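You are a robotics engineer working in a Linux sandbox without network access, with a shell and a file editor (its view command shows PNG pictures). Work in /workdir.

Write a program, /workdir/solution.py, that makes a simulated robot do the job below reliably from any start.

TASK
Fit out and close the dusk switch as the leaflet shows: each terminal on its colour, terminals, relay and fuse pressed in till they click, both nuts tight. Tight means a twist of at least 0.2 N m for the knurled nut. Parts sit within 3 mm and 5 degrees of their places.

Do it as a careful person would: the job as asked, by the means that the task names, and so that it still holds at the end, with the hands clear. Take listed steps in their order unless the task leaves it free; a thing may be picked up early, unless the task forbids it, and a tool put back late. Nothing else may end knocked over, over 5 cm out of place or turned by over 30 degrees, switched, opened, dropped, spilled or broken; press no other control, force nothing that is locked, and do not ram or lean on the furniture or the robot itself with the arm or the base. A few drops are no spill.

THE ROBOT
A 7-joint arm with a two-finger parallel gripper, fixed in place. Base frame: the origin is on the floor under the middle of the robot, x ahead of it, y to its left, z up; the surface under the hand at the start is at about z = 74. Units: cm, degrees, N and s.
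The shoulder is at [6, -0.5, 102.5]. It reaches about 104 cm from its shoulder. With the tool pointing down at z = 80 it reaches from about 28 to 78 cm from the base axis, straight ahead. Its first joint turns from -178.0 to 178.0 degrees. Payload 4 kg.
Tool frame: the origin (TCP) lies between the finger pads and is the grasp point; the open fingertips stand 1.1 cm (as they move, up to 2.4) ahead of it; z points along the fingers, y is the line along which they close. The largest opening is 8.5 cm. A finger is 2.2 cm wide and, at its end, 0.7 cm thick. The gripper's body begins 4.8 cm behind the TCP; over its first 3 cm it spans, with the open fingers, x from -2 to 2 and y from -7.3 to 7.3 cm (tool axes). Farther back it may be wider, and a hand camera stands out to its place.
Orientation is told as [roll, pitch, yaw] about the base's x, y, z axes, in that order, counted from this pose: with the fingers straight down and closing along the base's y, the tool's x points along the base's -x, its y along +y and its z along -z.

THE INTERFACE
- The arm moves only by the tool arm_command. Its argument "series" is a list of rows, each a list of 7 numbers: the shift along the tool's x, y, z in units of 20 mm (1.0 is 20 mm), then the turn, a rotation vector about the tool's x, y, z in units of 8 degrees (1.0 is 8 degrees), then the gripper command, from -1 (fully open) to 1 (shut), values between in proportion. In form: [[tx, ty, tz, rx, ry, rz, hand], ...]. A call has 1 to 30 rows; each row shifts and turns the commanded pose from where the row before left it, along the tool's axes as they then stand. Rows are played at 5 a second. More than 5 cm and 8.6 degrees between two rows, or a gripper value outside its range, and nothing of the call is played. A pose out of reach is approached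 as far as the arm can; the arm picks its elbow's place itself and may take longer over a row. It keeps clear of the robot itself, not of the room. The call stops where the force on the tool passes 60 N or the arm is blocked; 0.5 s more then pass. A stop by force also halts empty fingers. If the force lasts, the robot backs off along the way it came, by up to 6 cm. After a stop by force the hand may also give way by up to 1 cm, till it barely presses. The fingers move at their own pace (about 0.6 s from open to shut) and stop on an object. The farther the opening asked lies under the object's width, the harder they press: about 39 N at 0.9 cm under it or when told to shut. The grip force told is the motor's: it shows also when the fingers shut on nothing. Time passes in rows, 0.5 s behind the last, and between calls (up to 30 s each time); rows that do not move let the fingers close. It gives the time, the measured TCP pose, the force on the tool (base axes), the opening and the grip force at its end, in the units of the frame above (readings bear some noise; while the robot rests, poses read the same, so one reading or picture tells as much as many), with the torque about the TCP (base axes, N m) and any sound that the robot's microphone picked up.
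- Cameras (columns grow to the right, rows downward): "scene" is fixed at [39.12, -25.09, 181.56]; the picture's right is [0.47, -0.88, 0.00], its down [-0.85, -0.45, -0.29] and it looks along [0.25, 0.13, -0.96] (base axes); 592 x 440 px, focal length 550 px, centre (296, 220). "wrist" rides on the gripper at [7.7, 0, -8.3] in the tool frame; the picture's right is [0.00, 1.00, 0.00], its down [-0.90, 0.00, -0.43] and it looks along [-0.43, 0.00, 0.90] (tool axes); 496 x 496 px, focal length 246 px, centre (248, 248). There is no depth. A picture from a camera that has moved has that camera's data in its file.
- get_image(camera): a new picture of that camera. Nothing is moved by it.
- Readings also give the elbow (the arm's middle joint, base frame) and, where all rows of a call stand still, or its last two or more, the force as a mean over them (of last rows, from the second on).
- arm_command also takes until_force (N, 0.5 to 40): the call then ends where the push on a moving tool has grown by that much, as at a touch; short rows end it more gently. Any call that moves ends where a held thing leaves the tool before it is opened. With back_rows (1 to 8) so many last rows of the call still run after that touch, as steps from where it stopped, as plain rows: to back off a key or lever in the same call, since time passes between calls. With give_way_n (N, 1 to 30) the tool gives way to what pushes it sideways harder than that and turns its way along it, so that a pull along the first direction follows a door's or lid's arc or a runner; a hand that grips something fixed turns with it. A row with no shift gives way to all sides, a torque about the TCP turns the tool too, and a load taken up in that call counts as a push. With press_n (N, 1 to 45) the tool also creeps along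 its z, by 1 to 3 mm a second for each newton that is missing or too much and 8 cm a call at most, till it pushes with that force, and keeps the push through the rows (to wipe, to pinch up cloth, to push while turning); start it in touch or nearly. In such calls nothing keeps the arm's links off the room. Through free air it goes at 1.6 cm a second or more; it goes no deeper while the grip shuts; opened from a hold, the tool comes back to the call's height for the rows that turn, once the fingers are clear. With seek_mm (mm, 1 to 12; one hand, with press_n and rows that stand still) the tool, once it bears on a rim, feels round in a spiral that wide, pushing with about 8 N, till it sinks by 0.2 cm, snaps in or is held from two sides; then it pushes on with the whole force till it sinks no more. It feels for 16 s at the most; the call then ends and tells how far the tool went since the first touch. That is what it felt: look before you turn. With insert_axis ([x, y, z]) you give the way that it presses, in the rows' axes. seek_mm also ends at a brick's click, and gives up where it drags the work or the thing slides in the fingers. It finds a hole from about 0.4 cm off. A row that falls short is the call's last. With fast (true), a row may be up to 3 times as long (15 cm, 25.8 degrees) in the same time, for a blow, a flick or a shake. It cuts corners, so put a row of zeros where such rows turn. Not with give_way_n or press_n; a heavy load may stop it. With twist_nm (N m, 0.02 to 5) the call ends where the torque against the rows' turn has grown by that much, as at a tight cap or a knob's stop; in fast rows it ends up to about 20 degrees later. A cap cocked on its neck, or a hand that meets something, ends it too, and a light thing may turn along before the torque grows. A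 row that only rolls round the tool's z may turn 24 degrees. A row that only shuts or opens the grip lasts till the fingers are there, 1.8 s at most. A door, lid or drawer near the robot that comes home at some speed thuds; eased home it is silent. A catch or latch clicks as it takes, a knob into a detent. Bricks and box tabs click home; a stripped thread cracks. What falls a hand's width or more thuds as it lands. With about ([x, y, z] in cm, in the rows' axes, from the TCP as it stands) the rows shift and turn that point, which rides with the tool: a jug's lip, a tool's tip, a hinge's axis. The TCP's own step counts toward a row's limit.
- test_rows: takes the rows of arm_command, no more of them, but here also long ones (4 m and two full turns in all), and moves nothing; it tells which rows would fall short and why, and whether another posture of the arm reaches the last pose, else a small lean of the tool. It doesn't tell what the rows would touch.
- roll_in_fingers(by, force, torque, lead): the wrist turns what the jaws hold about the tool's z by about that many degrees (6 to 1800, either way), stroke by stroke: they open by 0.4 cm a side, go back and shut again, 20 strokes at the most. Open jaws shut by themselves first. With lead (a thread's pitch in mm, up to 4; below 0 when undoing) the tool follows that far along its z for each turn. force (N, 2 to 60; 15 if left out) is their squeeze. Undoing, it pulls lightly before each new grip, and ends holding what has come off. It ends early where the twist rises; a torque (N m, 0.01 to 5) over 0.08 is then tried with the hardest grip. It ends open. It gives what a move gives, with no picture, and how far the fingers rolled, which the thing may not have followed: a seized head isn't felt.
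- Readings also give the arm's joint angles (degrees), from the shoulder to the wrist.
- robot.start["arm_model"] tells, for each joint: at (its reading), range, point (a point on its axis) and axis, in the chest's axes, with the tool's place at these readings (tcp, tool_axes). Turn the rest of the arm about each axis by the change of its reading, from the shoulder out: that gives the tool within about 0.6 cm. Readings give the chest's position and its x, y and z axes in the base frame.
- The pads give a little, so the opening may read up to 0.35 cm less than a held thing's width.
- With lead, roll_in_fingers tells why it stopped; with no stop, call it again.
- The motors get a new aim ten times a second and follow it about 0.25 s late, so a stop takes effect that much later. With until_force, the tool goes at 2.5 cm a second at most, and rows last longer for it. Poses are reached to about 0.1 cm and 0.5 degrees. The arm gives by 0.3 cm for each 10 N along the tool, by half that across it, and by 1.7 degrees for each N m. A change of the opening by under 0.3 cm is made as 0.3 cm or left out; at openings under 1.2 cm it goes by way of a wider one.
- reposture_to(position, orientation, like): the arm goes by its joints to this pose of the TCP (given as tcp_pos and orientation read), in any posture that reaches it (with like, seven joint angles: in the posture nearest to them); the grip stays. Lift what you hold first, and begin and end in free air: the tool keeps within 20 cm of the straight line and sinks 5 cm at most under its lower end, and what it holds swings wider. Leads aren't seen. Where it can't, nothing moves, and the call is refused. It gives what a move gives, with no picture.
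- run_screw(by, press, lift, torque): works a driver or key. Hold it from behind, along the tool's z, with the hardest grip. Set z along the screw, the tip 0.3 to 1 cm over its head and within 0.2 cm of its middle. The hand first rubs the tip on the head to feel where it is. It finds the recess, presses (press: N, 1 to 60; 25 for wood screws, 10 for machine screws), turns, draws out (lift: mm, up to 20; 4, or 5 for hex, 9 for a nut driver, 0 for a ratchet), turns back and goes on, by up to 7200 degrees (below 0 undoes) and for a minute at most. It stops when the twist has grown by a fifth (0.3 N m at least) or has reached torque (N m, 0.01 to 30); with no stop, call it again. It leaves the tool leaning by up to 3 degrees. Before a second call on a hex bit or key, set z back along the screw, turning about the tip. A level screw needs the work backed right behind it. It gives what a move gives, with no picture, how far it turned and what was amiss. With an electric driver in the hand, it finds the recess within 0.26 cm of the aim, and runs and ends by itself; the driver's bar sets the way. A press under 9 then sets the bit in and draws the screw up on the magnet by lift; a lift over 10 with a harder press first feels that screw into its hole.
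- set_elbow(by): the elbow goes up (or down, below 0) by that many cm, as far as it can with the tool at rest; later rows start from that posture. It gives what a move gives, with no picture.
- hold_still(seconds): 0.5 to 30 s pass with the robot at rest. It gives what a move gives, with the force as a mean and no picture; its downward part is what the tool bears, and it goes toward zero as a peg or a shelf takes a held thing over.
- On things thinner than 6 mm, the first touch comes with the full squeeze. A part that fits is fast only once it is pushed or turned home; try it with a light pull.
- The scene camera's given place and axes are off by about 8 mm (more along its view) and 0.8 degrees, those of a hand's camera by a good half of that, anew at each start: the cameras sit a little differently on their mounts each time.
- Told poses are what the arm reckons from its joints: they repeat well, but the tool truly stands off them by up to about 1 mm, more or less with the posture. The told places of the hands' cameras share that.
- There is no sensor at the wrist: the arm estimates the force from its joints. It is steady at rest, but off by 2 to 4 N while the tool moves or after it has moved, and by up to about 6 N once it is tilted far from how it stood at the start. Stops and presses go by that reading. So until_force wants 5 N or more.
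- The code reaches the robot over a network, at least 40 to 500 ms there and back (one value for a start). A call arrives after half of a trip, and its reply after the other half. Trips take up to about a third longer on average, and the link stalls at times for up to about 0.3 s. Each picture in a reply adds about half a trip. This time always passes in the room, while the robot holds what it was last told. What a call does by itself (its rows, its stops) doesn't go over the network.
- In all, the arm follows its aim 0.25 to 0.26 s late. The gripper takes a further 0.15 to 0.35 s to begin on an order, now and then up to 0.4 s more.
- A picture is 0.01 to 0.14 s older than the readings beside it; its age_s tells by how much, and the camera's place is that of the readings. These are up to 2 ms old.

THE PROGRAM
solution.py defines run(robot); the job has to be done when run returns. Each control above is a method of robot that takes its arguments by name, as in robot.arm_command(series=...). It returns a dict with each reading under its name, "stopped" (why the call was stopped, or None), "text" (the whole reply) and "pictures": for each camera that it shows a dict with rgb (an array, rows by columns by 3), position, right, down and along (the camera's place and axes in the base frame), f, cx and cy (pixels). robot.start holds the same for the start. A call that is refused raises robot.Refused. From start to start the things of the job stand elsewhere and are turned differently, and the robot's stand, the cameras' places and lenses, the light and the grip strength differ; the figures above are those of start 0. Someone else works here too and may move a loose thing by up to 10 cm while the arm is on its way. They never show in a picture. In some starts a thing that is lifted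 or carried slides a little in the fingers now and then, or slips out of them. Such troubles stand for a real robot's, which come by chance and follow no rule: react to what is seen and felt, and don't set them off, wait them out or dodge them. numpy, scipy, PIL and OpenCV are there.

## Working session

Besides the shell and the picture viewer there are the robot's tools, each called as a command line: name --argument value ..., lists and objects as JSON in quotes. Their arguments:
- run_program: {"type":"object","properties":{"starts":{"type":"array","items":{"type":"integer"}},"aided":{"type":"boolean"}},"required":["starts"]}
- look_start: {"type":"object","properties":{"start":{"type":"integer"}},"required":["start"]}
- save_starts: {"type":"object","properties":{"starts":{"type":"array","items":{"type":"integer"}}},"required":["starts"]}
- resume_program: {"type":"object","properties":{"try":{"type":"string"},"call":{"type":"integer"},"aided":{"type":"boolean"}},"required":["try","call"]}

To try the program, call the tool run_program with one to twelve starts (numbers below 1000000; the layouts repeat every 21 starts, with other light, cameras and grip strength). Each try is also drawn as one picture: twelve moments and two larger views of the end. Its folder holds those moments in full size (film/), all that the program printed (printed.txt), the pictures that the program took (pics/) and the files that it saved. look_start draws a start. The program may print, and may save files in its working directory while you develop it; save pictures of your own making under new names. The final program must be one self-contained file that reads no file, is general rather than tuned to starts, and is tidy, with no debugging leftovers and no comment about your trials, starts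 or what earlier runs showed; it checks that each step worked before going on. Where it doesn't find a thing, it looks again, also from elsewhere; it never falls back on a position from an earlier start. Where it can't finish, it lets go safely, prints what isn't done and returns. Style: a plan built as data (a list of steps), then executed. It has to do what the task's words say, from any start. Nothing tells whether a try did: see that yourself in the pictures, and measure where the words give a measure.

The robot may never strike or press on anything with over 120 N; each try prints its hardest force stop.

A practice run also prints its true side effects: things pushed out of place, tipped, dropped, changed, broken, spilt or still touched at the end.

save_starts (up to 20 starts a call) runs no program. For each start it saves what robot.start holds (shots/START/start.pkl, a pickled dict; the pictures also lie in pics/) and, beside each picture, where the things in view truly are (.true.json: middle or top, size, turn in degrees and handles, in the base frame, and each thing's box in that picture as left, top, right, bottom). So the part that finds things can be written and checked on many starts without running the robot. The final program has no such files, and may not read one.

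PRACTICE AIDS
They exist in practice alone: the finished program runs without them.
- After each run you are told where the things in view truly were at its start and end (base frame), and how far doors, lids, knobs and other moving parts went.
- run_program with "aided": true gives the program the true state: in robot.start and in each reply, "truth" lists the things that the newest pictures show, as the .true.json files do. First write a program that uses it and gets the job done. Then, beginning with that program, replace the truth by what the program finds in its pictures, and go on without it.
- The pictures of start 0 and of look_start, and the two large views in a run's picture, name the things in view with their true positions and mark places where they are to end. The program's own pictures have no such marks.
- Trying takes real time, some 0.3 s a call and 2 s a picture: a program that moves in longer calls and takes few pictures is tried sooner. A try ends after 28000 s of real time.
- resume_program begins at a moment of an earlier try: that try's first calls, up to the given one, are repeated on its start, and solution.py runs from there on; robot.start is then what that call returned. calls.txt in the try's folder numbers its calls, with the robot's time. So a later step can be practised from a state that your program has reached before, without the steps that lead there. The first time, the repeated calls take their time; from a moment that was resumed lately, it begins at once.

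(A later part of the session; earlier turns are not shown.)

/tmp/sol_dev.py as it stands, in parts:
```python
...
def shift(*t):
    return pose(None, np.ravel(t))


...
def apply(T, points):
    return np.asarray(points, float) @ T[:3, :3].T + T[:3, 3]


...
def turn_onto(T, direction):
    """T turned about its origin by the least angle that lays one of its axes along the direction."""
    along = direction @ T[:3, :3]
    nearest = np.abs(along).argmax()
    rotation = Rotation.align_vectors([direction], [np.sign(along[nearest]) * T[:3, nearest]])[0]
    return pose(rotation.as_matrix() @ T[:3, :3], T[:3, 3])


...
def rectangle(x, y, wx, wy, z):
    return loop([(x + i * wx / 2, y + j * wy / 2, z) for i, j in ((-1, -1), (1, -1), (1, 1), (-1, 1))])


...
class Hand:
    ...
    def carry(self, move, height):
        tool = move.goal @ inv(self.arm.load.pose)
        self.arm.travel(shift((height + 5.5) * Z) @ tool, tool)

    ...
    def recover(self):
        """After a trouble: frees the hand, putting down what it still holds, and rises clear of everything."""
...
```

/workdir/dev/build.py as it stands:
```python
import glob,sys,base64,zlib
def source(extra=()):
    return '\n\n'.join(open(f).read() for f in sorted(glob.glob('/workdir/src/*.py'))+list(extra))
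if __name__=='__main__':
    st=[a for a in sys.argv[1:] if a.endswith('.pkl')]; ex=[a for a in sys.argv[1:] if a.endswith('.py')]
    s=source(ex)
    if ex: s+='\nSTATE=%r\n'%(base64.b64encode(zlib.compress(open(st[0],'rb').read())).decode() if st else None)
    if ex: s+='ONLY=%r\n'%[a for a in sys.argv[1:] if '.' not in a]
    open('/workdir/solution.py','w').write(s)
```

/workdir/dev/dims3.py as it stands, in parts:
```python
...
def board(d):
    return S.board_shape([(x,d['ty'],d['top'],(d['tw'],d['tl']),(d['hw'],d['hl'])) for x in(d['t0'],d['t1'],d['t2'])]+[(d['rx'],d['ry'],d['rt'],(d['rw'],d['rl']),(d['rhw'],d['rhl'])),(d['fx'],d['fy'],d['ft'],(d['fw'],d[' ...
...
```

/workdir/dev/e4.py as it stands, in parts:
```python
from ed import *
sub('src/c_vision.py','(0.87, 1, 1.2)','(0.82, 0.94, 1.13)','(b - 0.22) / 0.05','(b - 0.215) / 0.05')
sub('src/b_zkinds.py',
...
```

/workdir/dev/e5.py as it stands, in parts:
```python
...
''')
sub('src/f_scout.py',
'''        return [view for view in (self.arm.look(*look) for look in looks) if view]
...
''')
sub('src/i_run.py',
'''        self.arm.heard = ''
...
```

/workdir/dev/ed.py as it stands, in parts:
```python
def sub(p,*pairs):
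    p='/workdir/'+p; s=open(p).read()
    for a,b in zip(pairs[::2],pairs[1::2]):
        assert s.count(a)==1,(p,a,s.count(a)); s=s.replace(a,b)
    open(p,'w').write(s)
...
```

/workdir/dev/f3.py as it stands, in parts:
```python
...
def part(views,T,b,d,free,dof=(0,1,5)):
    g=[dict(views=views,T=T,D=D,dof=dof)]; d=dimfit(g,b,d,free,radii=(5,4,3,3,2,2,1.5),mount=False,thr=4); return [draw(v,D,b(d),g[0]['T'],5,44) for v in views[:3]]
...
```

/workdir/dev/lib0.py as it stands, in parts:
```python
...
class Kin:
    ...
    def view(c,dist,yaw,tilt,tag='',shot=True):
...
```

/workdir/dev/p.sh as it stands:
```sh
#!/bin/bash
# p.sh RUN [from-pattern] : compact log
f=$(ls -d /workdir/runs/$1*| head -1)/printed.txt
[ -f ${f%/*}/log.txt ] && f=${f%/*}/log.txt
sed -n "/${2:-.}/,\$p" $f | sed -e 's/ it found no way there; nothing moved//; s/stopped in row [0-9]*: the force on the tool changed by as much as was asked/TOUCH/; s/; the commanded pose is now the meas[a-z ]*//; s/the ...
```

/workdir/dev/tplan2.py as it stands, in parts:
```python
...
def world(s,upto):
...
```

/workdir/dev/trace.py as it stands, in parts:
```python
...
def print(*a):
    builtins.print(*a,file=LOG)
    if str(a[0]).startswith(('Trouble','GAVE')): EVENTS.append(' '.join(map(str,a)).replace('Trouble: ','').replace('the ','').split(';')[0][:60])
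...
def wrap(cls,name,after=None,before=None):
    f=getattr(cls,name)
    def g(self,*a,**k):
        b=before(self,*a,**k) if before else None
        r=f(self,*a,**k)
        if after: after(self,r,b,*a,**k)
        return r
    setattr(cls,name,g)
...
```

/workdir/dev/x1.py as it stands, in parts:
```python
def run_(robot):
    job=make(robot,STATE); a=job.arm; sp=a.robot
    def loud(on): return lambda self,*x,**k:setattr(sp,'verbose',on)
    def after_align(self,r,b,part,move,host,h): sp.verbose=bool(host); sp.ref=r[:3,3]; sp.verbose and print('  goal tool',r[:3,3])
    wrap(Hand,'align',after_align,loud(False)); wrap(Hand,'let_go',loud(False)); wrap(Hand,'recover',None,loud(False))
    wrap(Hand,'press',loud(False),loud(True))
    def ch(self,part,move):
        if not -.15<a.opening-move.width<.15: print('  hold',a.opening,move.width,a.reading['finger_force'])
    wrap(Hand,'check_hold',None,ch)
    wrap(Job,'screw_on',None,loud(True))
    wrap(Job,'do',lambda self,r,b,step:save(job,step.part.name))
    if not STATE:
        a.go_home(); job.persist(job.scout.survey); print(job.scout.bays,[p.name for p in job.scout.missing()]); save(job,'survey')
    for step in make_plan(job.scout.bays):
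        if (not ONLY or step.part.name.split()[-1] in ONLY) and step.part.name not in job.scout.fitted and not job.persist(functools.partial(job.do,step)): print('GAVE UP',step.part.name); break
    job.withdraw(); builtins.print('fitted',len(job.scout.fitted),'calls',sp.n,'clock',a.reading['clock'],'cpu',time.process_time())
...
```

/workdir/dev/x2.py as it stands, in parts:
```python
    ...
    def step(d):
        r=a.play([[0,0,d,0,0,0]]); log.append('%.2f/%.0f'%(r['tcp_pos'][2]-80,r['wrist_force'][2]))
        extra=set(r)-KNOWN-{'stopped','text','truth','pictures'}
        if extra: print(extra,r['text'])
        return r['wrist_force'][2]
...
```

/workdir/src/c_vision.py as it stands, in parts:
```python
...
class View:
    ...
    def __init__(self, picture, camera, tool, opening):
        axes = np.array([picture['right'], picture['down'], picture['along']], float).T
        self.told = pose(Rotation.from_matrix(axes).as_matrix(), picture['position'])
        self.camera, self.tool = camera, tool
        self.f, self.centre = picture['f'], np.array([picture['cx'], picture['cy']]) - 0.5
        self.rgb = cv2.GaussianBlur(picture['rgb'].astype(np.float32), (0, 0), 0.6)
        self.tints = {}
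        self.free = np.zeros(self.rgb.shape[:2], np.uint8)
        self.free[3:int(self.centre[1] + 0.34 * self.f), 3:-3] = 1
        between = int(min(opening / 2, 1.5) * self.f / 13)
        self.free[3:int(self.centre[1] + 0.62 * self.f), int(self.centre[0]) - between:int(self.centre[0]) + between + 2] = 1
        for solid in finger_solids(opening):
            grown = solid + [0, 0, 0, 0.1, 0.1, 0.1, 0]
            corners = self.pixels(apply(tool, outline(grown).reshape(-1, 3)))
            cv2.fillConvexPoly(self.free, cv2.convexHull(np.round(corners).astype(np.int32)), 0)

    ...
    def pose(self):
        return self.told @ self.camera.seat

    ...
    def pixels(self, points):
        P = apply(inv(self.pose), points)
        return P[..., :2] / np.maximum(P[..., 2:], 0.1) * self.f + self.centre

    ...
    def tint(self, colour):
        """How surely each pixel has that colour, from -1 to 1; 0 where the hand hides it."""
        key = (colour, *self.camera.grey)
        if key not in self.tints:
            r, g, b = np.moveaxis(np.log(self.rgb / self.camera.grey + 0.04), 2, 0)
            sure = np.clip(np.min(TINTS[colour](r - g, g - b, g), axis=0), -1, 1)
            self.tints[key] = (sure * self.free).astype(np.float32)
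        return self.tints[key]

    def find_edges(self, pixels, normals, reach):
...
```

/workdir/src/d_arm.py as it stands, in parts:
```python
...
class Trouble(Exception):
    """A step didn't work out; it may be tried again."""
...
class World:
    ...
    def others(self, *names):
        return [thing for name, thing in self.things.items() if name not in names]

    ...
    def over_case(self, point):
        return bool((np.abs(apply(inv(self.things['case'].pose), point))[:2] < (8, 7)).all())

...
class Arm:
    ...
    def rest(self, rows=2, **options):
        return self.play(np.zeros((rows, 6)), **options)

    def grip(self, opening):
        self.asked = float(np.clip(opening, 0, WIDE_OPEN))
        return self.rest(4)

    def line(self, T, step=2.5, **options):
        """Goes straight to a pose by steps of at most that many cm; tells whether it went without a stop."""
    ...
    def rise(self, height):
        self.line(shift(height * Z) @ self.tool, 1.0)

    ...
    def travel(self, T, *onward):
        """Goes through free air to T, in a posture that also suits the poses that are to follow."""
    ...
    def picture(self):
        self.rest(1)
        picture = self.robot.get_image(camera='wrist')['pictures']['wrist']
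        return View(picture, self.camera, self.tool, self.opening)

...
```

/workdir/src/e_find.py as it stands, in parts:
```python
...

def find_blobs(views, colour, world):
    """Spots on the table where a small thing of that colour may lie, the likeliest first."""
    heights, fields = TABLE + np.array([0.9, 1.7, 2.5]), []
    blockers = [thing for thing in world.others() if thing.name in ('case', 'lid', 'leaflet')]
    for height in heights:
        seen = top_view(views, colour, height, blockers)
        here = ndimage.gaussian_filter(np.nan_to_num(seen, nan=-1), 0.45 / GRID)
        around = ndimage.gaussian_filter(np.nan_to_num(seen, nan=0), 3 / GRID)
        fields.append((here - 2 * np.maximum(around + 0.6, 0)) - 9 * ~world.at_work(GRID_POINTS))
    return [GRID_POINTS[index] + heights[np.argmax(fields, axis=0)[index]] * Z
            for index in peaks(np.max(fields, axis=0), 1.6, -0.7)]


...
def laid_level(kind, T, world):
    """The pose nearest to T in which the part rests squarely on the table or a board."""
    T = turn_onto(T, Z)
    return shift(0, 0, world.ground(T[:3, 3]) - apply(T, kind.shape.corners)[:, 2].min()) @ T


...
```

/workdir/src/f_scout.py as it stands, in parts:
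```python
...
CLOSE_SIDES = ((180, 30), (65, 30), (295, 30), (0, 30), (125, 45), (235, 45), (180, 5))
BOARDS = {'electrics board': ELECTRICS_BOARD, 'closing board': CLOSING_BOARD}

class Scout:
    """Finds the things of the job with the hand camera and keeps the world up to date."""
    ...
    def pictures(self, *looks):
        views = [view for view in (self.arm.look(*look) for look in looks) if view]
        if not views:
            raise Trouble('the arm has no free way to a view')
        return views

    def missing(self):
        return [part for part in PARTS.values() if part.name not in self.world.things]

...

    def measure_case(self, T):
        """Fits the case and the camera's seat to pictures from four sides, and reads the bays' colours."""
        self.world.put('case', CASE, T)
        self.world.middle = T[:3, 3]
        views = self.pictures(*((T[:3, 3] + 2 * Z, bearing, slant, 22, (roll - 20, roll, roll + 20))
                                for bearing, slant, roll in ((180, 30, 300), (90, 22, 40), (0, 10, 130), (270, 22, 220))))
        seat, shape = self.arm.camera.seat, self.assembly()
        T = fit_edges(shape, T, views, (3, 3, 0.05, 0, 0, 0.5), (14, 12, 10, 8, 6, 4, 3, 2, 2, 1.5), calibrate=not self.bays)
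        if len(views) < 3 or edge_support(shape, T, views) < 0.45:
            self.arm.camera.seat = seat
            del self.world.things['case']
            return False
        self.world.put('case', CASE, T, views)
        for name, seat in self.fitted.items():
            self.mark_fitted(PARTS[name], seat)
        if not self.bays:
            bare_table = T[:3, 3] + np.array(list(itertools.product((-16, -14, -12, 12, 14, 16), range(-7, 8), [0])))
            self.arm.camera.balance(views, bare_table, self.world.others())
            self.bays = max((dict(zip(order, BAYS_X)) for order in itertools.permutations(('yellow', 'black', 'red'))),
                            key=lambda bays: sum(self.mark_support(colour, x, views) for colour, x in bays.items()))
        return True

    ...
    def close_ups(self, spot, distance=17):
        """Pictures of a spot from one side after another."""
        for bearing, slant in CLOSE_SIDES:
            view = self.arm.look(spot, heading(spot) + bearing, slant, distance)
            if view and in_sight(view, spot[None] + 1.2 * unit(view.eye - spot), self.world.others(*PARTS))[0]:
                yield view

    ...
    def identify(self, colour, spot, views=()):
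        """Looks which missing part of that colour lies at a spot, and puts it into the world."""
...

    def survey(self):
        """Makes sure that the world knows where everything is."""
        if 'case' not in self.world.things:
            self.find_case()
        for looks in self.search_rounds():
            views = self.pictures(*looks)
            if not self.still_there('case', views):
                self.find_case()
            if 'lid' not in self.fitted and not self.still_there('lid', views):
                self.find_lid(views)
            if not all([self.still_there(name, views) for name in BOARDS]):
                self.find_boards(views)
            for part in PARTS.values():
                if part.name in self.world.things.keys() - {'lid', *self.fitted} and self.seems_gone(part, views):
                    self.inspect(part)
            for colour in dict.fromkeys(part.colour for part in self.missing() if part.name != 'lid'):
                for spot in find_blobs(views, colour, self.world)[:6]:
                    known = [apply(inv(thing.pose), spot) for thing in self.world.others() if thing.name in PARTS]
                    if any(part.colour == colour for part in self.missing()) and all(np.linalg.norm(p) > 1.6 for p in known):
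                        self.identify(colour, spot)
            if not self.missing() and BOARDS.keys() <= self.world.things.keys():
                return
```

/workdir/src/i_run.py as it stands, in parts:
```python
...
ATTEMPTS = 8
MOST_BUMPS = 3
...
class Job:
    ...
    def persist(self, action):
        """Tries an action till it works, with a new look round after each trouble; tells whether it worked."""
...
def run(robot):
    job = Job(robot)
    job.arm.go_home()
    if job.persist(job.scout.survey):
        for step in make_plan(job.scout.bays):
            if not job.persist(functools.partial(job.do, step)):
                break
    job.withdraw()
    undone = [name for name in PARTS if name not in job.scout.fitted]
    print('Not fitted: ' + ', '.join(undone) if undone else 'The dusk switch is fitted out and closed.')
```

```bash
cd /workdir/dev; cat > e6.py <<'E'
from ed import *
sub('src/c_vision.py',
'''        self.tints = {}
''','''        self.tints, self.novelty = {}, 1
''',
'''            self.tints[key] = (sure * self.free).astype(np.float32)
        return self.tints[key]
''','''            self.tints[key] = (np.minimum(sure, self.novelty) * self.free).astype(np.float32)
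        return self.tints[key]

    def discount(self, earlier, centre):
        """Leaves a colour only to what has changed, around a point, since an earlier picture from the same place."""
        square = centre + rectangle(0, 0, 12, 12, 0)[:, 0]
        warp = cv2.getPerspectiveTransform(*(view.pixels(square).astype(np.float32) for view in (earlier, self)))
        before, free = (cv2.warpPerspective(image, warp, self.free.shape[::-1]) for image in (earlier.rgb, earlier.free))
        before, now, near = np.log(before + 6), np.log(self.rgb + 6), np.ones((2, 2))
        change = np.maximum(now - cv2.dilate(before, near), cv2.erode(before, near) - now).max(2)
        self.tints, self.novelty = {}, np.clip((change - 0.18) / 0.08, -1, 1) * free
''')
sub('src/e_find.py',
'''def find_blobs(views, colour, world):
    """Spots on the table where a small thing of that colour may lie, the likeliest first."""
    heights, fields = TABLE + np.array([0.9, 1.7, 2.5]), []
    blockers = [thing for thing in world.others() if thing.name in ('case', 'lid', 'leaflet')]
''','''def find_blobs(views, colour, world, levels, blockers):
    """Spots at some levels over the table where a small thing of that colour may lie, the likeliest first."""
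    heights, fields = TABLE + np.array(levels), []
''',
'''    """The pose nearest to T in which the part rests squarely on the table or a board."""
    T = turn_onto(T, Z)
''','''    """The pose nearest to T in which the part rests squarely on the table, a board or something in the case."""
    T = turn_onto(T, Z)
    if world.over_case(T[:3, 3]):
        return T
''')
sub('src/f_scout.py',
'''        views = self.pictures(*((T[:3, 3] + 2 * Z, bearing, slant, 22, (roll - 20, roll, roll + 20))
                                for bearing, slant, roll in ((180, 30, 300), (90, 22, 40), (0, 10, 130), (270, 22, 220))))
''','''        views = self.view_case()
''',
'''    def measure_case(self, T):''','''    def view_case(self):
        """Pictures of the case from four sides; they are kept with it, to tell later what has fallen into it."""
        case = self.world.things['case']
        case.views = self.pictures(*((case.pose[:3, 3] + 2 * Z, bearing, slant, 22, (roll - 20, roll, roll + 20))
                                     for bearing, slant, roll in CASE_SIDES))
        return case.views

    def measure_case(self, T):''',
'''BOARDS = {''','''CASE_SIDES = ((180, 30, 300), (90, 22, 40), (0, 10, 130), (270, 22, 220))
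BOARDS = {''',
'''            for colour in dict.fromkeys(part.colour for part in self.missing() if part.name != 'lid'):
                for spot in find_blobs(views, colour, self.world)[:6]:
                    known = [apply(inv(thing.pose), spot) for thing in self.world.others() if thing.name in PARTS]
                    if any(part.colour == colour for part in self.missing()) and all(np.linalg.norm(p) > 1.6 for p in known):
                        self.identify(colour, spot)
''','''            tall = [thing for thing in self.world.others() if thing.name in ('case', 'lid', 'leaflet')]
            for colour, spot in self.clues(views, (0.9, 1.7, 2.5), tall):
                self.identify(colour, spot)
            if self.missing():
                self.search_case()
''',
'''    def survey(self):''','''    def clues(self, views, levels, blockers):
        """Colours of missing parts with spots where they show, for as long as such parts are missing."""
        for colour in dict.fromkeys(part.colour for part in self.missing() if part.name != 'lid'):
            for spot in find_blobs(views, colour, self.world, levels, blockers)[:6]:
                known = [thing.pose[:3, 3] for thing in self.world.others() if thing.name in PARTS.keys() - self.fitted]
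                if any(part.colour == colour for part in self.missing()) and all(np.linalg.norm(p - spot) > 1.6 for p in known):
                    yield colour, spot

    def search_case(self):
        """Looks for missing parts in and on the case, by what has changed there since its last pictures."""
        case, views = self.world.things['case'], []
        for earlier in case.views:
            self.arm.travel(earlier.tool)
            views.append(self.arm.picture())
            views[-1].discount(earlier, case.pose[:3, 3] + 2.5 * Z)
        levels = (0.8, 1.6, 7.4) if 'lid' in self.fitted else np.arange(0.8, 5.7, 0.8)
        for colour, spot in self.clues(views, levels, ()):
            if np.linalg.norm(spot - case.pose[:3, 3]) < 14:
                self.identify(colour, spot, views)

    def survey(self):''')
sub('src/i_run.py',
'''            if not job.persist(functools.partial(job.do, step)):
''','''            if not (job.persist(functools.partial(job.do, step)) and job.persist(job.scout.view_case)):
''')
sub('dev/x1.py',
'''and not job.persist(functools.partial(job.do,step)): print('GAVE UP',step.part.name); break''',
'''and not (job.persist(functools.partial(job.do,step)) and job.persist(job.scout.view_case)):
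            print('GAVE UP',step.part.name)
            if not DROPS: break
            with contextlib.suppress(Trouble): job.hand.recover(); job.scout.view_case()
            PARTS_GONE.add(step.part.name); job.world.things.pop(step.part.name,None)''',
'''    if not STATE:
''','''    if DROPS: arm_drops(job)
    if STATE: job.scout.view_case()
    if not STATE:
''',
'''def run_(robot):''','''DROPS=False; PARTS_GONE=set()
def vd(v): return {k:(x.astype('u1') if k=='rgb' else x) for k,x in vars(v).items() if k not in('tints','camera','novelty')}
def dump(scout,tag,**k):
    a=scout.arm; pickle.dump(dict(k,world={n:t.pose for n,t in scout.world.things.items()},fitted=dict(scout.fitted),seat=a.camera.seat,grey=a.camera.grey,truth=a.robot.truth,missing=[p.name for p in scout.missing()]),open(f'{tag}_{a.robot.n:04d}.pkl','wb'))
def run_(robot):''')
E
python3 e6.py; cat > xdrop.py <<'E'
DROPS=True; ATTEMPTS=4; MOST_BUMPS=6
def arm_drops(job):
    a=job.arm; sp=a.robot; rng=np.random.default_rng(int(abs(sp.start['tcp_pos'][0])*1000)); seen=set()
    miss=Scout.missing; Scout.missing=lambda self:[p for p in miss(self) if p.name not in PARTS_GONE]
    def before(self,part,move,host):
        if move.final and part.name not in seen:
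            seen.add(part.name)
            if rng.random()<(0.5 if part.name!='lid' else 0.7):
                self.carry(move,part.kind.entry+0.4)
                a.line(shift(*rng.normal(size=2)*2.0,1)@a.tool); a.grip(a.opening+1.5); a.rest(5); a.load=None; a.rise(6)
                refs=job.world.things['case'].views; now=[]
                for r in refs: a.travel(r.tool); now.append(a.picture())
                word=part.name.split()[-1]; known=[t.pose[:3,3] for t in job.world.others() if t.name in PARTS and t.name.endswith(word)]
                c=[x for x in sp.truth or [] if word in x['name'] and all(np.linalg.norm(k-x['centre'])>.7 for k in known)]
                x=min(c,key=lambda x:np.linalg.norm(job.world.middle-x['centre']),default=None); close=[]
                if x:
                    print(f"DROP {part.name} incase",apply(inv(job.world.things['case'].pose),x['centre']),'tilt',x['tilt'])
                    close=list(itertools.islice(job.scout.close_ups(np.array(x['centre']),17 if word!='lid' else 28),4))
                else: print('DROP',part.name,'unseen')
                dump(job.scout,'drop',part=part.name,refs=[vd(v) for v in refs],now=[vd(v) for v in now],close=[vd(v) for v in close],true=x,start={k:v for k,v in job.first.items() if k not in('pictures','truth','text')})
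                raise Trouble('DROP '+part.name)
    wrap(Hand,'insert',None,before)
E
cd ..; python3 dev/build.py dev/trace.py dev/x1.py dev/xdrop.py; python3 -c "import solution" && rm -rf log.txt __pycache__; grep -n "def clues" -A8 solution.py | head -3
```

```text
1289:    def clues(self, views, levels, blockers):
1290-        """Colours of missing parts with spots where they show, for as long as such parts are missing."""
1291-        for colour in dict.fromkeys(part.colour for part in self.missing() if part.name != 'lid'):
```

run_program --starts '[0,10,19,2,3,5,7,12,13,16]' --aided true

```text
start 0: the program ran to its end; ended at 6479 s after 2877 calls; force stops 1, the hardest at 60 N; side effects: none; picture: runs/023_start0/film.png
truly, at the start (base frame, cm): dusk switch case middle [59.5, -12.5, 78.0], turned -118.0 degrees; slide-in grommet middle [62.0, -26.2, 75.2], turned -175.0 degrees; slide-in grommet middle [72.8, -29.3, 75.9], turned -15.0 degrees; sensor lid middle [72.8, -45.7, 77.6], turned 102.0 degrees; rail terminal middle [63.9, 22.9, 75.2], turned 89.0 degrees; rail terminal middle [73.4, 11.9, 75.5], turned -27.0 degrees; rail terminal middle [72.1, 7.4, 75.5], turned 88.0 degrees; plug-in relay middle [64.3, 17.7, 76.0], turned 46.0 degrees; plug-in fuse middle [58.7, 12.3, 76.5], turned -91.0 degrees; knurled nut middle [49.1, -28.7, 75.1], turned -100.0 degrees; knurled nut middle [58.5, -33.9, 75.6], turned 85.0 degrees
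truly, at the end (base frame, cm): dusk switch case middle [59.1, -17.0, 78.0], turned -140.0 degrees; slide-in grommet middle [53.9, -21.3, 77.0], turned 40.0 degrees; slide-in grommet middle [64.4, -12.6, 77.4], turned 40.0 degrees; sensor lid middle [72.2, -17.1, 78.5], turned -125.0 degrees; rail terminal middle [62.0, -14.6, 77.1], turned 40.0 degrees; rail terminal middle [60.7, -15.7, 77.1], turned -140.0 degrees; rail terminal middle [59.4, -16.8, 77.1], turned 40.0 degrees; plug-in relay middle [57.8, -20.1, 77.7], turned -140.0 degrees; plug-in fuse middle [55.4, -17.2, 77.4], turned 40.0 degrees; knurled nut middle [65.8, -22.0, 74.7], turned 142.0 degrees; knurled nut middle [64.2, -16.6, 76.8], turned 166.0 degrees
fitted 7 calls 2876 clock 6479.2 cpu 325.827647677
arm didn't arrive: held thing left tool | DROP red terminal | DROP yellow terminal | DROP relay | DROP fuse | DROP second grommet | DROP lid | lid isn't where it was | lid isn't where it was | lid isn't where it was | GAVE UP lid | DROP first nut | arm didn't arrive: None | first nut isn't in its place | arm didn't arrive: None | GAVE UP first nut | second nut isn't where it was | second nut isn't where it was | arm didn't arrive: force on tool passed its limit at 60 N (r | second nut isn't held as it should be | GAVE UP second nut

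start 10: the program ran to its end; ended at 4086 s after 1796 calls; force stops 1, the hardest at 60 N; side effects: none; picture: runs/023_start10/film.png
truly, at the start (base frame, cm): dusk switch case middle [51.9, -13.1, 78.0], turned 10.0 degrees; slide-in grommet middle [52.5, -46.8, 75.9], turned 33.0 degrees; slide-in grommet middle [43.8, -38.2, 74.6], turned 44.0 degrees; sensor lid middle [62.7, -35.3, 77.6], turned 83.0 degrees; rail terminal middle [58.1, 1.1, 75.5], turned -10.0 degrees; rail terminal middle [71.0, 3.5, 75.5], turned -41.0 degrees; rail terminal middle [50.7, -1.5, 75.1], turned -93.0 degrees; plug-in relay middle [45.8, 1.4, 76.0], turned -59.0 degrees; plug-in fuse middle [66.1, 0.7, 75.3], turned 74.0 degrees; knurled nut middle [46.9, -30.0, 75.6], turned -45.0 degrees; knurled nut middle [44.3, -42.3, 75.1], turned 107.0 degrees; closing board middle [59.4, -39.3, 74.4], turned -92.0 degrees
truly, at the end (base frame, cm): dusk switch case middle [51.9, -13.1, 78.0], turned 10.0 degrees; slide-in grommet middle [58.5, -11.9, 77.0], turned 10.0 degrees; sensor lid middle [50.2, -12.1, 81.5], turned -151.0 degrees; plug-in fuse middle [55.3, -14.8, 77.4], turned 10.0 degrees; knurled nut middle [62.8, -25.6, 75.3], turned 132.0 degrees; knurled nut middle [36.2, -25.2, 74.7], turned -117.0 degrees; closing board middle [59.4, -39.3, 74.4], turned -93.0 degrees; electrics board middle [58.8, 10.3, 75.0], turned -93.0 degrees
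fitted 7 calls 1795 clock 4086.2 cpu 87.56194024
DROP relay | DROP lid | lid isn't where it was | lid isn't where it was | lid isn't where it was | GAVE UP lid | arm fell short of a pose | arm didn't arrive: force on tool passed its limit at 60 N (r | case isn't where it was | case isn't where it was | GAVE UP first nut | DROP second nut | case isn't where it was | case isn't where it was | case isn't where it was | GAVE UP second nut

start 19: the program ran to its end; ended at 6117 s after 2759 calls; force stops 0; side effects: none; picture: runs/023_start19/film.png
truly, at the start (base frame, cm): dusk switch case middle [59.2, -32.4, 78.0], turned -105.0 degrees; slide-in grommet middle [60.4, -53.6, 75.9], turned 82.0 degrees; slide-in grommet middle [49.4, -51.1, 75.9], turned -50.0 degrees; sensor lid middle [67.2, -67.1, 77.6], turned 69.0 degrees; rail terminal middle [72.5, -4.4, 75.5], turned -178.0 degrees; rail terminal middle [65.4, -9.8, 75.5], turned -166.0 degrees; rail terminal middle [49.6, -19.1, 74.6], turned -37.0 degrees; plug-in relay middle [65.2, -1.7, 76.0], turned 148.0 degrees; plug-in fuse middle [76.2, 0.2, 75.3], turned 168.0 degrees; knurled nut middle [73.9, -48.2, 75.6], turned -2.0 degrees; knurled nut middle [57.9, -48.1, 75.6], turned 34.0 degrees
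truly, at the end (base frame, cm): dusk switch case middle [59.2, -32.4, 78.0], turned -105.0 degrees; slide-in grommet middle [61.1, -25.9, 77.0], turned -105.0 degrees; sensor lid middle [61.9, -38.9, 79.9], turned -157.0 degrees; rail terminal middle [60.2, -28.7, 77.1], turned 75.0 degrees; rail terminal middle [59.8, -30.3, 77.1], turned 75.0 degrees; rail terminal middle [59.3, -32.0, 77.1], turned 74.0 degrees; plug-in relay middle [59.9, -35.6, 77.8], turned -105.0 degrees; plug-in fuse middle [57.4, -34.5, 77.2], turned -15.0 degrees; knurled nut middle [33.0, -41.4, 74.7], turned -81.0 degrees; knurled nut middle [33.0, -41.3, 76.2], turned 178.0 degrees; electrics board middle [63.5, -8.2, 75.0], turned -97.0 degrees
fitted 6 calls 2759 clock 6116.9 cpu 302.093499859
DROP red terminal | DROP yellow terminal | DROP fuse | there is no way to grip fuse | there is no way to grip fuse | there is no way to grip fuse | GAVE UP fuse | DROP first grommet | DROP lid | lid isn't where it was | lid isn't where it was | lid isn't where it was | GAVE UP lid | case isn't where it was | first nut doesn't enter its place | case isn't where it was | case isn't where it was | GAVE UP first nut | case isn't where it was | second nut isn't where it was | second nut isn't where it was | second nut isn't where it was | GAVE UP second nut

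start 2: the program ran to its end; ended at 4127 s after 2173 calls; force stops 0; side effects: ds nut1 is still touched; picture: runs/023_start2/film.png
truly, at the start (base frame, cm): dusk switch case middle [66.8, -7.7, 78.0], turned 33.0 degrees; slide-in grommet middle [70.2, -22.1, 74.6], turned -97.0 degrees; slide-in grommet middle [68.0, -30.6, 75.9], turned 153.0 degrees; sensor lid middle [67.7, -45.0, 77.6], turned 117.0 degrees; rail terminal middle [75.6, 26.4, 75.5], turned 31.0 degrees; rail terminal middle [49.9, 12.7, 75.5], turned 90.0 degrees; rail terminal middle [73.4, 9.9, 75.5], turned -15.0 degrees; plug-in relay middle [73.8, 19.7, 76.0], turned 117.0 degrees; plug-in fuse middle [63.9, 18.9, 75.3], turned -173.0 degrees; knurled nut middle [59.0, -30.5, 75.6], turned -72.0 degrees; knurled nut middle [49.5, -22.5, 74.9], turned 138.0 degrees; electrics board middle [63.0, 17.6, 75.0], turned -93.0 degrees
truly, at the end (base frame, cm): dusk switch case middle [66.8, -7.7, 78.0], turned 33.0 degrees; slide-in grommet middle [72.5, -4.0, 77.0], turned 32.0 degrees; slide-in grommet middle [61.1, -11.3, 77.0], turned -147.0 degrees; sensor lid middle [75.6, -8.4, 79.6], turned -114.0 degrees; rail terminal middle [63.6, -9.7, 77.1], turned -147.0 degrees; rail terminal middle [65.0, -8.8, 77.1], turned 33.0 degrees; rail terminal middle [66.5, -7.9, 77.1], turned -147.0 degrees; plug-in relay middle [68.5, -4.8, 77.7], turned 33.0 degrees; plug-in fuse middle [70.5, -7.9, 77.4], turned -147.0 degrees; knurled nut middle [63.8, -3.0, 81.5], turned -20.0 degrees; knurled nut middle [46.8, -7.6, 103.3], turned -170.0 degrees; electrics board middle [63.0, 17.5, 75.0], turned -93.0 degrees; closing board middle [63.3, -33.9, 74.4], turned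 -97.0 degrees
fitted 8 calls 2172 clock 4127.2 cpu 115.371197637
DROP yellow terminal | DROP relay | fuse can't be turned upright | DROP fuse | DROP second grommet | DROP lid | lid isn't where it was | lid isn't where it was | lid isn't where it was | GAVE UP lid | second nut doesn't enter its place | there is no place to put second nut down | there is no place to put second nut down | there is no place to put second nut down | GAVE UP second nut

start 3: the program ran to its end; ended at 3264 s after 1381 calls; force stops 0; side effects: none; picture: runs/023_start3/film.png
truly, at the start (base frame, cm): dusk switch case middle [63.3, -15.4, 78.0], turned -172.0 degrees; slide-in grommet middle [56.9, -32.0, 75.9], turned -47.0 degrees; slide-in grommet middle [65.4, -26.1, 75.2], turned 180.0 degrees; sensor lid middle [63.2, -49.8, 77.6], turned -141.0 degrees; rail terminal middle [76.4, 6.4, 75.5], turned -152.0 degrees; rail terminal middle [69.0, 20.2, 75.5], turned 75.0 degrees; rail terminal middle [57.3, 3.2, 75.5], turned -145.0 degrees; plug-in relay middle [79.7, 11.4, 76.0], turned -3.0 degrees; plug-in fuse middle [61.6, -1.1, 75.3], turned -173.0 degrees; knurled nut middle [81.4, -27.2, 75.1], turned -32.0 degrees; knurled nut middle [54.7, -27.1, 75.1], turned -178.0 degrees
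truly, at the end (base frame, cm): dusk switch case middle [63.3, -15.4, 78.0], turned -172.0 degrees; slide-in grommet middle [56.6, -16.3, 77.0], turned -172.0 degrees; sensor lid middle [63.3, -15.4, 80.7], turned 8.0 degrees; knurled nut middle [81.4, -27.2, 75.1], turned -32.0 degrees; knurled nut middle [54.7, -27.1, 75.1], turned -178.0 degrees; closing board middle [69.0, -39.0, 74.4], turned -90.0 degrees
CRASH KeyError('case')
DROP yellow terminal | DROP first grommet | DROP lid | case wasn't found | case wasn't found | case wasn't found | GAVE UP lid

start 5: the program ran to its end; ended at 8681 s after 3844 calls; force stops 0; side effects: none; picture: runs/023_start5/film.png
truly, at the start (base frame, cm): dusk switch case middle [61.9, -4.7, 78.0], turned -148.0 degrees; slide-in grommet middle [69.9, -22.2, 75.9], turned -146.0 degrees; slide-in grommet middle [55.9, -26.5, 75.9], turned 93.0 degrees; sensor lid middle [80.1, -34.0, 77.6], turned 86.0 degrees; rail terminal middle [66.2, 11.6, 75.3], turned -70.0 degrees; rail terminal middle [78.7, 31.5, 75.5], turned 18.0 degrees; rail terminal middle [61.3, 19.0, 75.5], turned 23.0 degrees; plug-in relay middle [79.6, 13.9, 75.3], turned -86.0 degrees; plug-in fuse middle [64.9, 24.4, 75.3], turned 94.0 degrees; knurled nut middle [59.7, -40.8, 75.2], turned -165.0 degrees; knurled nut middle [54.2, -32.7, 75.1], turned -56.0 degrees; electrics board middle [66.7, 24.2, 75.0], turned -70.0 degrees
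truly, at the end (base frame, cm): dusk switch case middle [62.2, -5.0, 78.0], turned -149.0 degrees; slide-in grommet middle [56.3, -8.4, 78.1], turned 31.0 degrees; sensor lid middle [63.5, -4.7, 80.7], turned -149.0 degrees; knurled nut middle [38.9, 28.6, 74.7], turned 134.0 degrees; knurled nut middle [61.3, -7.5, 81.5], turned 126.0 degrees; closing board middle [69.0, -29.0, 74.4], turned -90.0 degrees
fitted 3 calls 3844 clock 8681.2 cpu 584.855215991
DROP black terminal | black terminal isn't where it was | black terminal isn't where it was | black terminal isn't where it was | GAVE UP black terminal | DROP red terminal | DROP yellow terminal | DROP relay | case isn't where it was | case isn't where it was | DROP fuse | there is no way to grip fuse | there is no way to grip fuse | there is no way to grip fuse | GAVE UP fuse | DROP first grommet | first grommet isn't in its place | first grommet isn't in its place | first grommet isn't in its place | GAVE UP first grommet | case isn't where it was | second grommet isn't in its place | secon

start 7: the program ran to its end; ended at 3656 s after 1674 calls; force stops 0; side effects: none; picture: runs/023_start7/film.png
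truly, at the start (base frame, cm): dusk switch case middle [59.8, -4.8, 78.0], turned 167.0 degrees; slide-in grommet middle [63.6, -40.8, 75.9], turned 37.0 degrees; slide-in grommet middle [44.7, -24.7, 75.9], turned 150.0 degrees; sensor lid middle [63.1, -31.0, 77.6], turned -86.0 degrees; rail terminal middle [46.6, 13.6, 75.5], turned 178.0 degrees; rail terminal middle [54.8, 10.3, 75.5], turned -90.0 degrees; rail terminal middle [51.2, 11.1, 75.5], turned -132.0 degrees; plug-in relay middle [58.1, 16.0, 76.0], turned -170.0 degrees; plug-in fuse middle [66.9, 25.6, 75.3], turned -165.0 degrees; knurled nut middle [57.9, -19.6, 75.2], turned 155.0 degrees; knurled nut middle [45.9, -38.9, 75.6], turned -169.0 degrees; electrics board middle [58.6, 21.3, 75.0], turned -88.0 degrees; dusk switch leaflet middle [85.1, -2.6, 87.3], turned -89.0 degrees
truly, at the end (base frame, cm): dusk switch case middle [59.7, -4.8, 78.0], turned 167.0 degrees; slide-in grommet middle [53.1, -3.3, 77.0], turned 166.0 degrees; sensor lid middle [59.7, -4.8, 80.7], turned -13.0 degrees; knurled nut middle [61.0, 0.6, 81.5], turned 90.0 degrees; knurled nut middle [58.5, -10.3, 81.5], turned 130.0 degrees; closing board middle [58.6, -31.3, 74.4], turned -86.0 degrees
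fitted 10 calls 1672 clock 3656.0 cpu 98.901092305
DROP red terminal | DROP yellow terminal | DROP first grommet | DROP second grommet | DROP second nut

start 12: the program ran to its end; ended at 4785 s after 1961 calls; force stops 0; side effects: none; picture: runs/023_start12/film.png
truly, at the start (base frame, cm): dusk switch case middle [66.1, -18.7, 78.0], turned -67.0 degrees; slide-in grommet middle [63.6, -41.5, 75.9], turned 23.0 degrees; slide-in grommet middle [62.5, -34.2, 75.9], turned -143.0 degrees; sensor lid middle [75.6, -42.9, 77.6], turned 93.0 degrees; rail terminal middle [58.6, -0.9, 75.5], turned -83.0 degrees; rail terminal middle [83.6, 8.0, 75.1], turned -12.0 degrees; rail terminal middle [54.7, -3.4, 75.5], turned 177.0 degrees; plug-in relay middle [76.7, 11.4, 76.0], turned -5.0 degrees; plug-in fuse middle [73.6, 6.3, 75.3], turned 166.0 degrees; knurled nut middle [57.0, -34.9, 75.6], turned -40.0 degrees; knurled nut middle [55.6, -44.1, 75.6], turned -76.0 degrees; electrics board middle [68.3, 6.4, 75.0], turned -91.0 degrees
truly, at the end (base frame, cm): dusk switch case middle [66.1, -18.7, 78.0], turned -67.0 degrees; slide-in grommet middle [68.8, -25.0, 77.0], turned 112.0 degrees; sensor lid middle [65.2, -17.3, 80.8], turned 113.0 degrees; knurled nut middle [59.8, -18.6, 81.6], turned 13.0 degrees; knurled nut middle [71.2, -16.5, 81.5], turned 110.0 degrees; closing board middle [68.5, -44.0, 74.4], turned -94.0 degrees
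CRASH KeyError('case')
DROP black terminal | DROP relay | DROP second grommet | DROP lid | lid isn't where it was | lid isn't where it was | lid isn't where it was | GAVE UP lid | case isn't where it was | case isn't where it was | case isn't where it was | DROP second nut | case wasn't found | case wasn't found | case wasn't found | GAVE UP second nut

start 13: the program ran to its end; ended at 4675 s after 2249 calls; force stops 0; side effects: none; picture: runs/023_start13/film.png
truly, at the start (base frame, cm): dusk switch case middle [63.3, 0.2, 78.0], turned 42.0 degrees; slide-in grommet middle [69.5, -17.1, 75.9], turned -36.0 degrees; slide-in grommet middle [61.0, -20.4, 75.9], turned -149.0 degrees; sensor lid middle [62.9, -32.2, 77.6], turned -179.0 degrees; rail terminal middle [52.9, 14.4, 75.3], turned -92.0 degrees; rail terminal middle [74.6, 30.5, 75.5], turned -21.0 degrees; rail terminal middle [49.2, 15.8, 75.5], turned -102.0 degrees; plug-in relay middle [65.9, 25.5, 76.0], turned 20.0 degrees; plug-in fuse middle [73.8, 20.6, 75.3], turned 83.0 degrees; knurled nut middle [50.0, -31.7, 75.6], turned -23.0 degrees; knurled nut middle [49.7, -21.4, 75.6], turned 163.0 degrees; closing board middle [61.7, -27.5, 74.4], turned -88.0 degrees
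truly, at the end (base frame, cm): dusk switch case middle [63.3, 0.2, 78.0], turned 42.0 degrees; slide-in grommet middle [58.3, -4.4, 77.0], turned -137.0 degrees; sensor lid middle [60.1, 10.7, 80.1], turned -78.0 degrees; rail terminal middle [60.5, -2.3, 77.1], turned -139.0 degrees; rail terminal middle [61.7, -1.2, 77.1], turned 42.0 degrees; rail terminal middle [63.0, -0.1, 77.1], turned -138.0 degrees; plug-in relay middle [64.5, 3.3, 77.8], turned 42.0 degrees; plug-in fuse middle [67.0, 0.6, 77.4], turned -138.0 degrees; knurled nut middle [32.8, -36.1, 74.7], turned -168.0 degrees; knurled nut middle [67.1, -3.9, 81.5], turned 159.0 degrees; closing board middle [61.7, -27.5, 74.4], turned -88.0 degrees
fitted 7 calls 2248 clock 4675.2 cpu 134.513655178
DROP red terminal | DROP yellow terminal | DROP relay | DROP second grommet | DROP lid | lid isn't where it was | lid isn't where it was | lid isn't where it was | GAVE UP lid | arm fell short of a pose | case isn't where it was | first nut doesn't enter its place | there is no place to put first nut down | GAVE UP first nut | second nut isn't in its place | second nut doesn't enter its place | second nut doesn't enter its place | second nut doesn't enter its place | GAVE UP second nut

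start 16: the program ran to its end; ended at 6085 s after 2736 calls; force stops 0; side effects: none; picture: runs/023_start16/film.png
truly, at the start (base frame, cm): dusk switch case middle [61.5, -13.6, 78.0], turned -94.0 degrees; slide-in grommet middle [54.9, -52.2, 75.2], turned -4.0 degrees; slide-in grommet middle [43.0, -31.0, 74.6], turned 136.0 degrees; sensor lid middle [61.6, -32.8, 77.6], turned 165.0 degrees; rail terminal middle [63.3, 2.3, 75.4], turned -85.0 degrees; rail terminal middle [45.0, 9.2, 75.5], turned -37.0 degrees; rail terminal middle [70.3, 7.3, 75.5], turned -5.0 degrees; plug-in relay middle [57.5, 19.0, 76.0], turned 135.0 degrees; plug-in fuse middle [58.0, 8.1, 75.3], turned -60.0 degrees; knurled nut middle [67.4, -47.9, 75.6], turned -11.0 degrees; knurled nut middle [46.8, -47.6, 75.6], turned 89.0 degrees; closing board middle [59.0, -39.0, 74.4], turned -90.0 degrees; dusk switch leaflet middle [86.3, -14.1, 87.3], turned -90.0 degrees
truly, at the end (base frame, cm): dusk switch case middle [61.5, -13.5, 78.0], turned -94.0 degrees; sensor lid middle [61.4, -13.5, 80.7], turned 87.0 degrees; knurled nut middle [33.0, -46.8, 74.7], turned 91.0 degrees; knurled nut middle [39.9, -13.4, 74.7], turned 111.0 degrees; closing board middle [59.0, -39.0, 74.4], turned -90.0 degrees; electrics board middle [56.6, 13.1, 75.0], turned -85.0 degrees
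fitted 8 calls 2736 clock 6084.6 cpu 140.393260463
DROP red terminal | DROP yellow terminal | DROP second grommet | DROP first nut | first nut can't be turned upright | first nut can't be turned upright | first nut can't be turned upright | GAVE UP first nut | DROP second nut | second nut can't be turned upright | second nut can't be turned upright | second nut can't be turned upright | GAVE UP second nut
```

```bash
cd /workdir; for r in 0 2 3 5 7 10 12 13 16 19; do awk -v r=$r '/^DROP/{if(s)print s; s=r": "$0; n=0; next} s&&/identify/{s=s (/ no$/?" n":" Y")} s&&/^plan/{s=s (/PINCH/?" P":/FINAL/?" F":" p")} s&&/^(==|GAVE)/{print s" "$1; s=""} END{if(s)print s}' runs/023_start$r/log.txt; done | sed 's/DROP //; s/ terminal/T/; s/incase//; s/  */ /g' | cut -c1-150
```

```text
0: redT [-4.06 -2.86 3.04] tilt 0 Y P F ==
0: yellowT [0.06 0.03 3.04] tilt 90 Y p p F ==
0: relay [ 4.07 -0.6 3.83] tilt 90 Y p F ==
0: fuse [ 4.74 -3.34 3.23] tilt 17 Y P Y p p F ==
0: second grommet [-10.01 0.7 0.93] tilt 180 Y F ==
0: lid [-6.81 0.11 3.36] tilt 180 GAVE
0: first nut [-2.41 8.45 0.66] tilt 0 n n n Y n n n n n n n n n F n n n n n n n GAVE
2: yellowT [2.07 1.92 3.48] tilt 90 n Y p p F ==
2: relay [ 2.62 13.28 1.35] tilt 96 Y p p F ==
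2: fuse [ 2.77 -0.78 3.28] tilt 180 Y P p p F ==
2: second grommet [-19.24 -1.48 0.67] tilt 90 Y p F ==
2: lid [-6.83 0.05 3.08] tilt 0 GAVE
3: yellowT [-0.32 -2.12 3.72] tilt 107 Y p p F ==
3: first grommet [18.17 -0.15 0.73] tilt 90 Y p F ==
3: lid [0.07 0.06 6.85] tilt 0 GAVE
5: blackT [-1.24 2.04 3.73] tilt 123 n n n n n n n n n n n n n n n n n n n n n n n n n n n n n n n n n n n GAVE
5: redT [-1.24 2.04 3.73] tilt 121 Y P p p F ==
5: yellowT [-1.68 -2.88 2.94] tilt 90 Y P p F ==
5: relay [5.19 1.07 3.82] tilt 89 Y P Y p F F F ==
5: fuse [ 2.6 -0.37 3.03] tilt 90 Y GAVE
5: first grommet [ 5.13 -5.86 2.23] tilt 90 n n n n n Y p F n n n n n n Y p F n n n n n n Y p F Y GAVE
5: lid [-6.87 0.28 3.06] tilt 0 GAVE
5: first nut [1.41 1.87 7.56] tilt 180 n n n n n n n n n n n n n n n n n n n n n n n n n n n n n GAVE
7: redT [-15.67 -1.63 1.56] tilt 32 Y p F ==
7: yellowT [-0.93 -0.53 10.94] tilt 0 n Y P p p F ==
7: first grommet [20.85 -3.9 1.25] tilt 90 Y p p F ==
7: second grommet [-15.09 -0.98 1.02] tilt 56 Y p p F ==
7: second nut [-2.03 -2.65 7.8 ] tilt 1 n Y F ==
10: relay [3.63 8.85 1.12] tilt 90 Y p p F ==
10: lid [6.75 0.03 3.02] tilt 0 GAVE
10: second nut [ 8.65 -14.17 1.34] tilt 90 Y F F F GAVE
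12: blackT [-1.34 1.48 3.94] tilt 0 n n n n n n n Y F ==
12: relay [2.38 1.48 3.86] tilt 90 Y p p F ==
12: second grommet [-11.79 -0.34 1.18] tilt 90 Y p p F ==
12: lid [-1.75 -0.36 6.68] tilt 0 GAVE
12: second nut [-2.55 -5.73 7.57] tilt 0 n n n n GAVE
13: redT [-1.64 -9.6 0.62] tilt 90 Y p F ==
13: yellowT [-15.52 10.4 0.62] tilt 90 Y p p F ==
13: relay [3.41 0.84 4.69] tilt 0 Y F ==
13: second grommet [-5.38 -9.08 1.01] tilt 180 Y P p p F ==
13: lid [-6.81 -0.09 3.05] tilt 0 GAVE
16: redT [-5.66 -0.34 3.15] tilt 0 Y F ==
16: yellowT [-0.05 2.72 3.14] tilt 71 n n Y p p F ==
16: second grommet [-5.16 -2.88 2.84] tilt 90 n n n Y P p F ==
16: first nut [-5.27 2.75 7.53] tilt 180 Y P P P P P P P P P P P P P P P P P P P P P P P P GAVE
16: second nut [ -3.98 -22.72 0.83] tilt 180 Y P P P P P P P P P P P P P P P P P P P P P P P P GAVE
19: redT [-10.38 -4.43 0.64] tilt 90 Y p p F ==
19: yellowT [3.6 2.07 4.13] tilt 90 n n Y p p F ==
19: fuse [ 2.27 -1.26 3.26] tilt 91 Y GAVE
19: first grommet [12.69 -0.29 0.66] tilt 90 Y p p F ==
19: lid [-6.79 0.08 3.06] tilt 0 GAVE
```

```bash
cd /workdir; W=170 dev/p.sh 023_start16 "DROP first nut" | grep -v REFUSED | head -30
```

```text
DROP first nut incase [-5.27 2.75 7.53] tilt 180
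Trouble: DROP first nut
#1513 round: case support 0.74 [0.07 0.04] missing ['first nut']
#1534 identify yellow [64.4 -8.4 81.4] first nut lean180 true[-0. -0.06 -0.03] tilt180
#1540 inspect first nut m0.89/2 d[-0.01 0.01 0.04] lean180.0 incase[-5.35 2.74 7.35] yaw10.2 true[0.01 -0.07 -0.08] tilt180
plan first nut at[64.49 -8.23 81.33] lean180 w2.6/3.5/3.2 tilt 0>0 goal[45. -16.87 74.5] lean180 PINCH 0s
#1562 inspect first nut m1.03/2 d[0.01 -0.01 -0.02] lean180.0 true[-0.03 0. -0.09] tilt180
plan first nut at[45.03 -16.9 74.54] lean180 w2.6/3.5/3.2 tilt 0>0 goal[45. -16.87 74.5] lean180 PINCH 0s
#1582 inspect first nut m1.01/2 d[-0.02 0.01 -0.] lean180.0 true[-0.01 -0.03 0.01] tilt180
plan first nut at[45.01 -16.87 74.54] lean180 w2.6/3.5/3.2 tilt 0>0 goal[45. -10.87 74.5] lean180 PINCH 0s
#1602 inspect first nut m0.98/2 d[-0.03 0.01 -0.01] lean180.0 true[0.04 -0.02 -0.03] tilt180
plan first nut at[45.06 -10.98 74.48] lean180 w2.6/3.5/3.2 tilt 0>0 goal[45. -10.87 74.5] lean180 PINCH 0s
#1622 inspect first nut m1.01/2 d[-0.02 0. 0.05] lean180.0 true[0.01 0. -0.06] tilt180
plan first nut at[44.99 -10.9 74.51] lean180 w2.6/3.5/3.2 tilt 0>0 goal[36. -28.87 74.5] lean180 PINCH 0s
#1644 inspect first nut m1.08/2 d[0. -0.06 -0.1] lean180.0 true[-0.02 -0.04 0.05] tilt180
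plan first nut at[36.02 -28.96 74.4] lean180 w2.6/3.5/3.2 tilt 0>0 goal[36. -28.87 74.5] lean180 PINCH 0s
#1664 inspect first nut m1.09/2 d[-0.03 -0.02 0.04] lean180.0 true[-0.03 0.02 0.08] tilt180
plan first nut at[36.03 -28.92 74.47] lean180 w2.6/3.5/3.2 tilt 0>0 goal[33. -40.87 74.5] lean180 PINCH 0s
#1687 inspect first nut m1.10/2 d[-0.03 0.04 -0.07] lean180.0 true[0.04 -0.06 0.03] tilt180
plan first nut at[33.06 -40.84 74.42] lean180 w2.6/3.5/3.2 tilt 0>0 goal[33. -40.87 74.5] lean180 PINCH 0s
Trouble: the first nut can't be turned upright
#1715 round: case support 0.76 [0.11 0.02] missing []
#1721 inspect first nut m1.09/2 d[0.02 -0.05 0.02] lean180.0 true[-0.02 -0.01 -0.05] tilt180
plan first nut at[33.02 -40.89 74.5] lean180 w2.6/3.5/3.2 tilt 0>0 goal[33. -46.87 74.5] lean180 PINCH 0s
#1744 inspect first nut m1.11/2 d[-0. -0. -0.04] lean177.1 true[0. -0.09 0.08] tilt180
plan first nut at[32.99 -46.92 74.47] lean177 w2.6/3.5/3.2 tilt 0>0 goal[33. -46.87 74.57] lean177 PINCH 0s
#1767 inspect first nut m1.10/2 d[-0.02 0.03 -0.06] lean180.0 true[0.05 0.01 0.01] tilt180
plan first nut at[32.95 -46.91 74.44] lean180 w2.6/3.5/3.2 tilt 0>0 goal[33. -34.87 74.5] lean180 PINCH 0s
#1790 inspect first nut m1.11/2 d[0.03 -0.03 0.01] lean180.0 true[0.01 -0.05 0.11] tilt180
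plan first nut at[33.09 -34.85 74.44] lean180 w2.6/3.5/3.2 tilt 0>0 goal[33. -34.87 74.5] lean180 PINCH 0s
```

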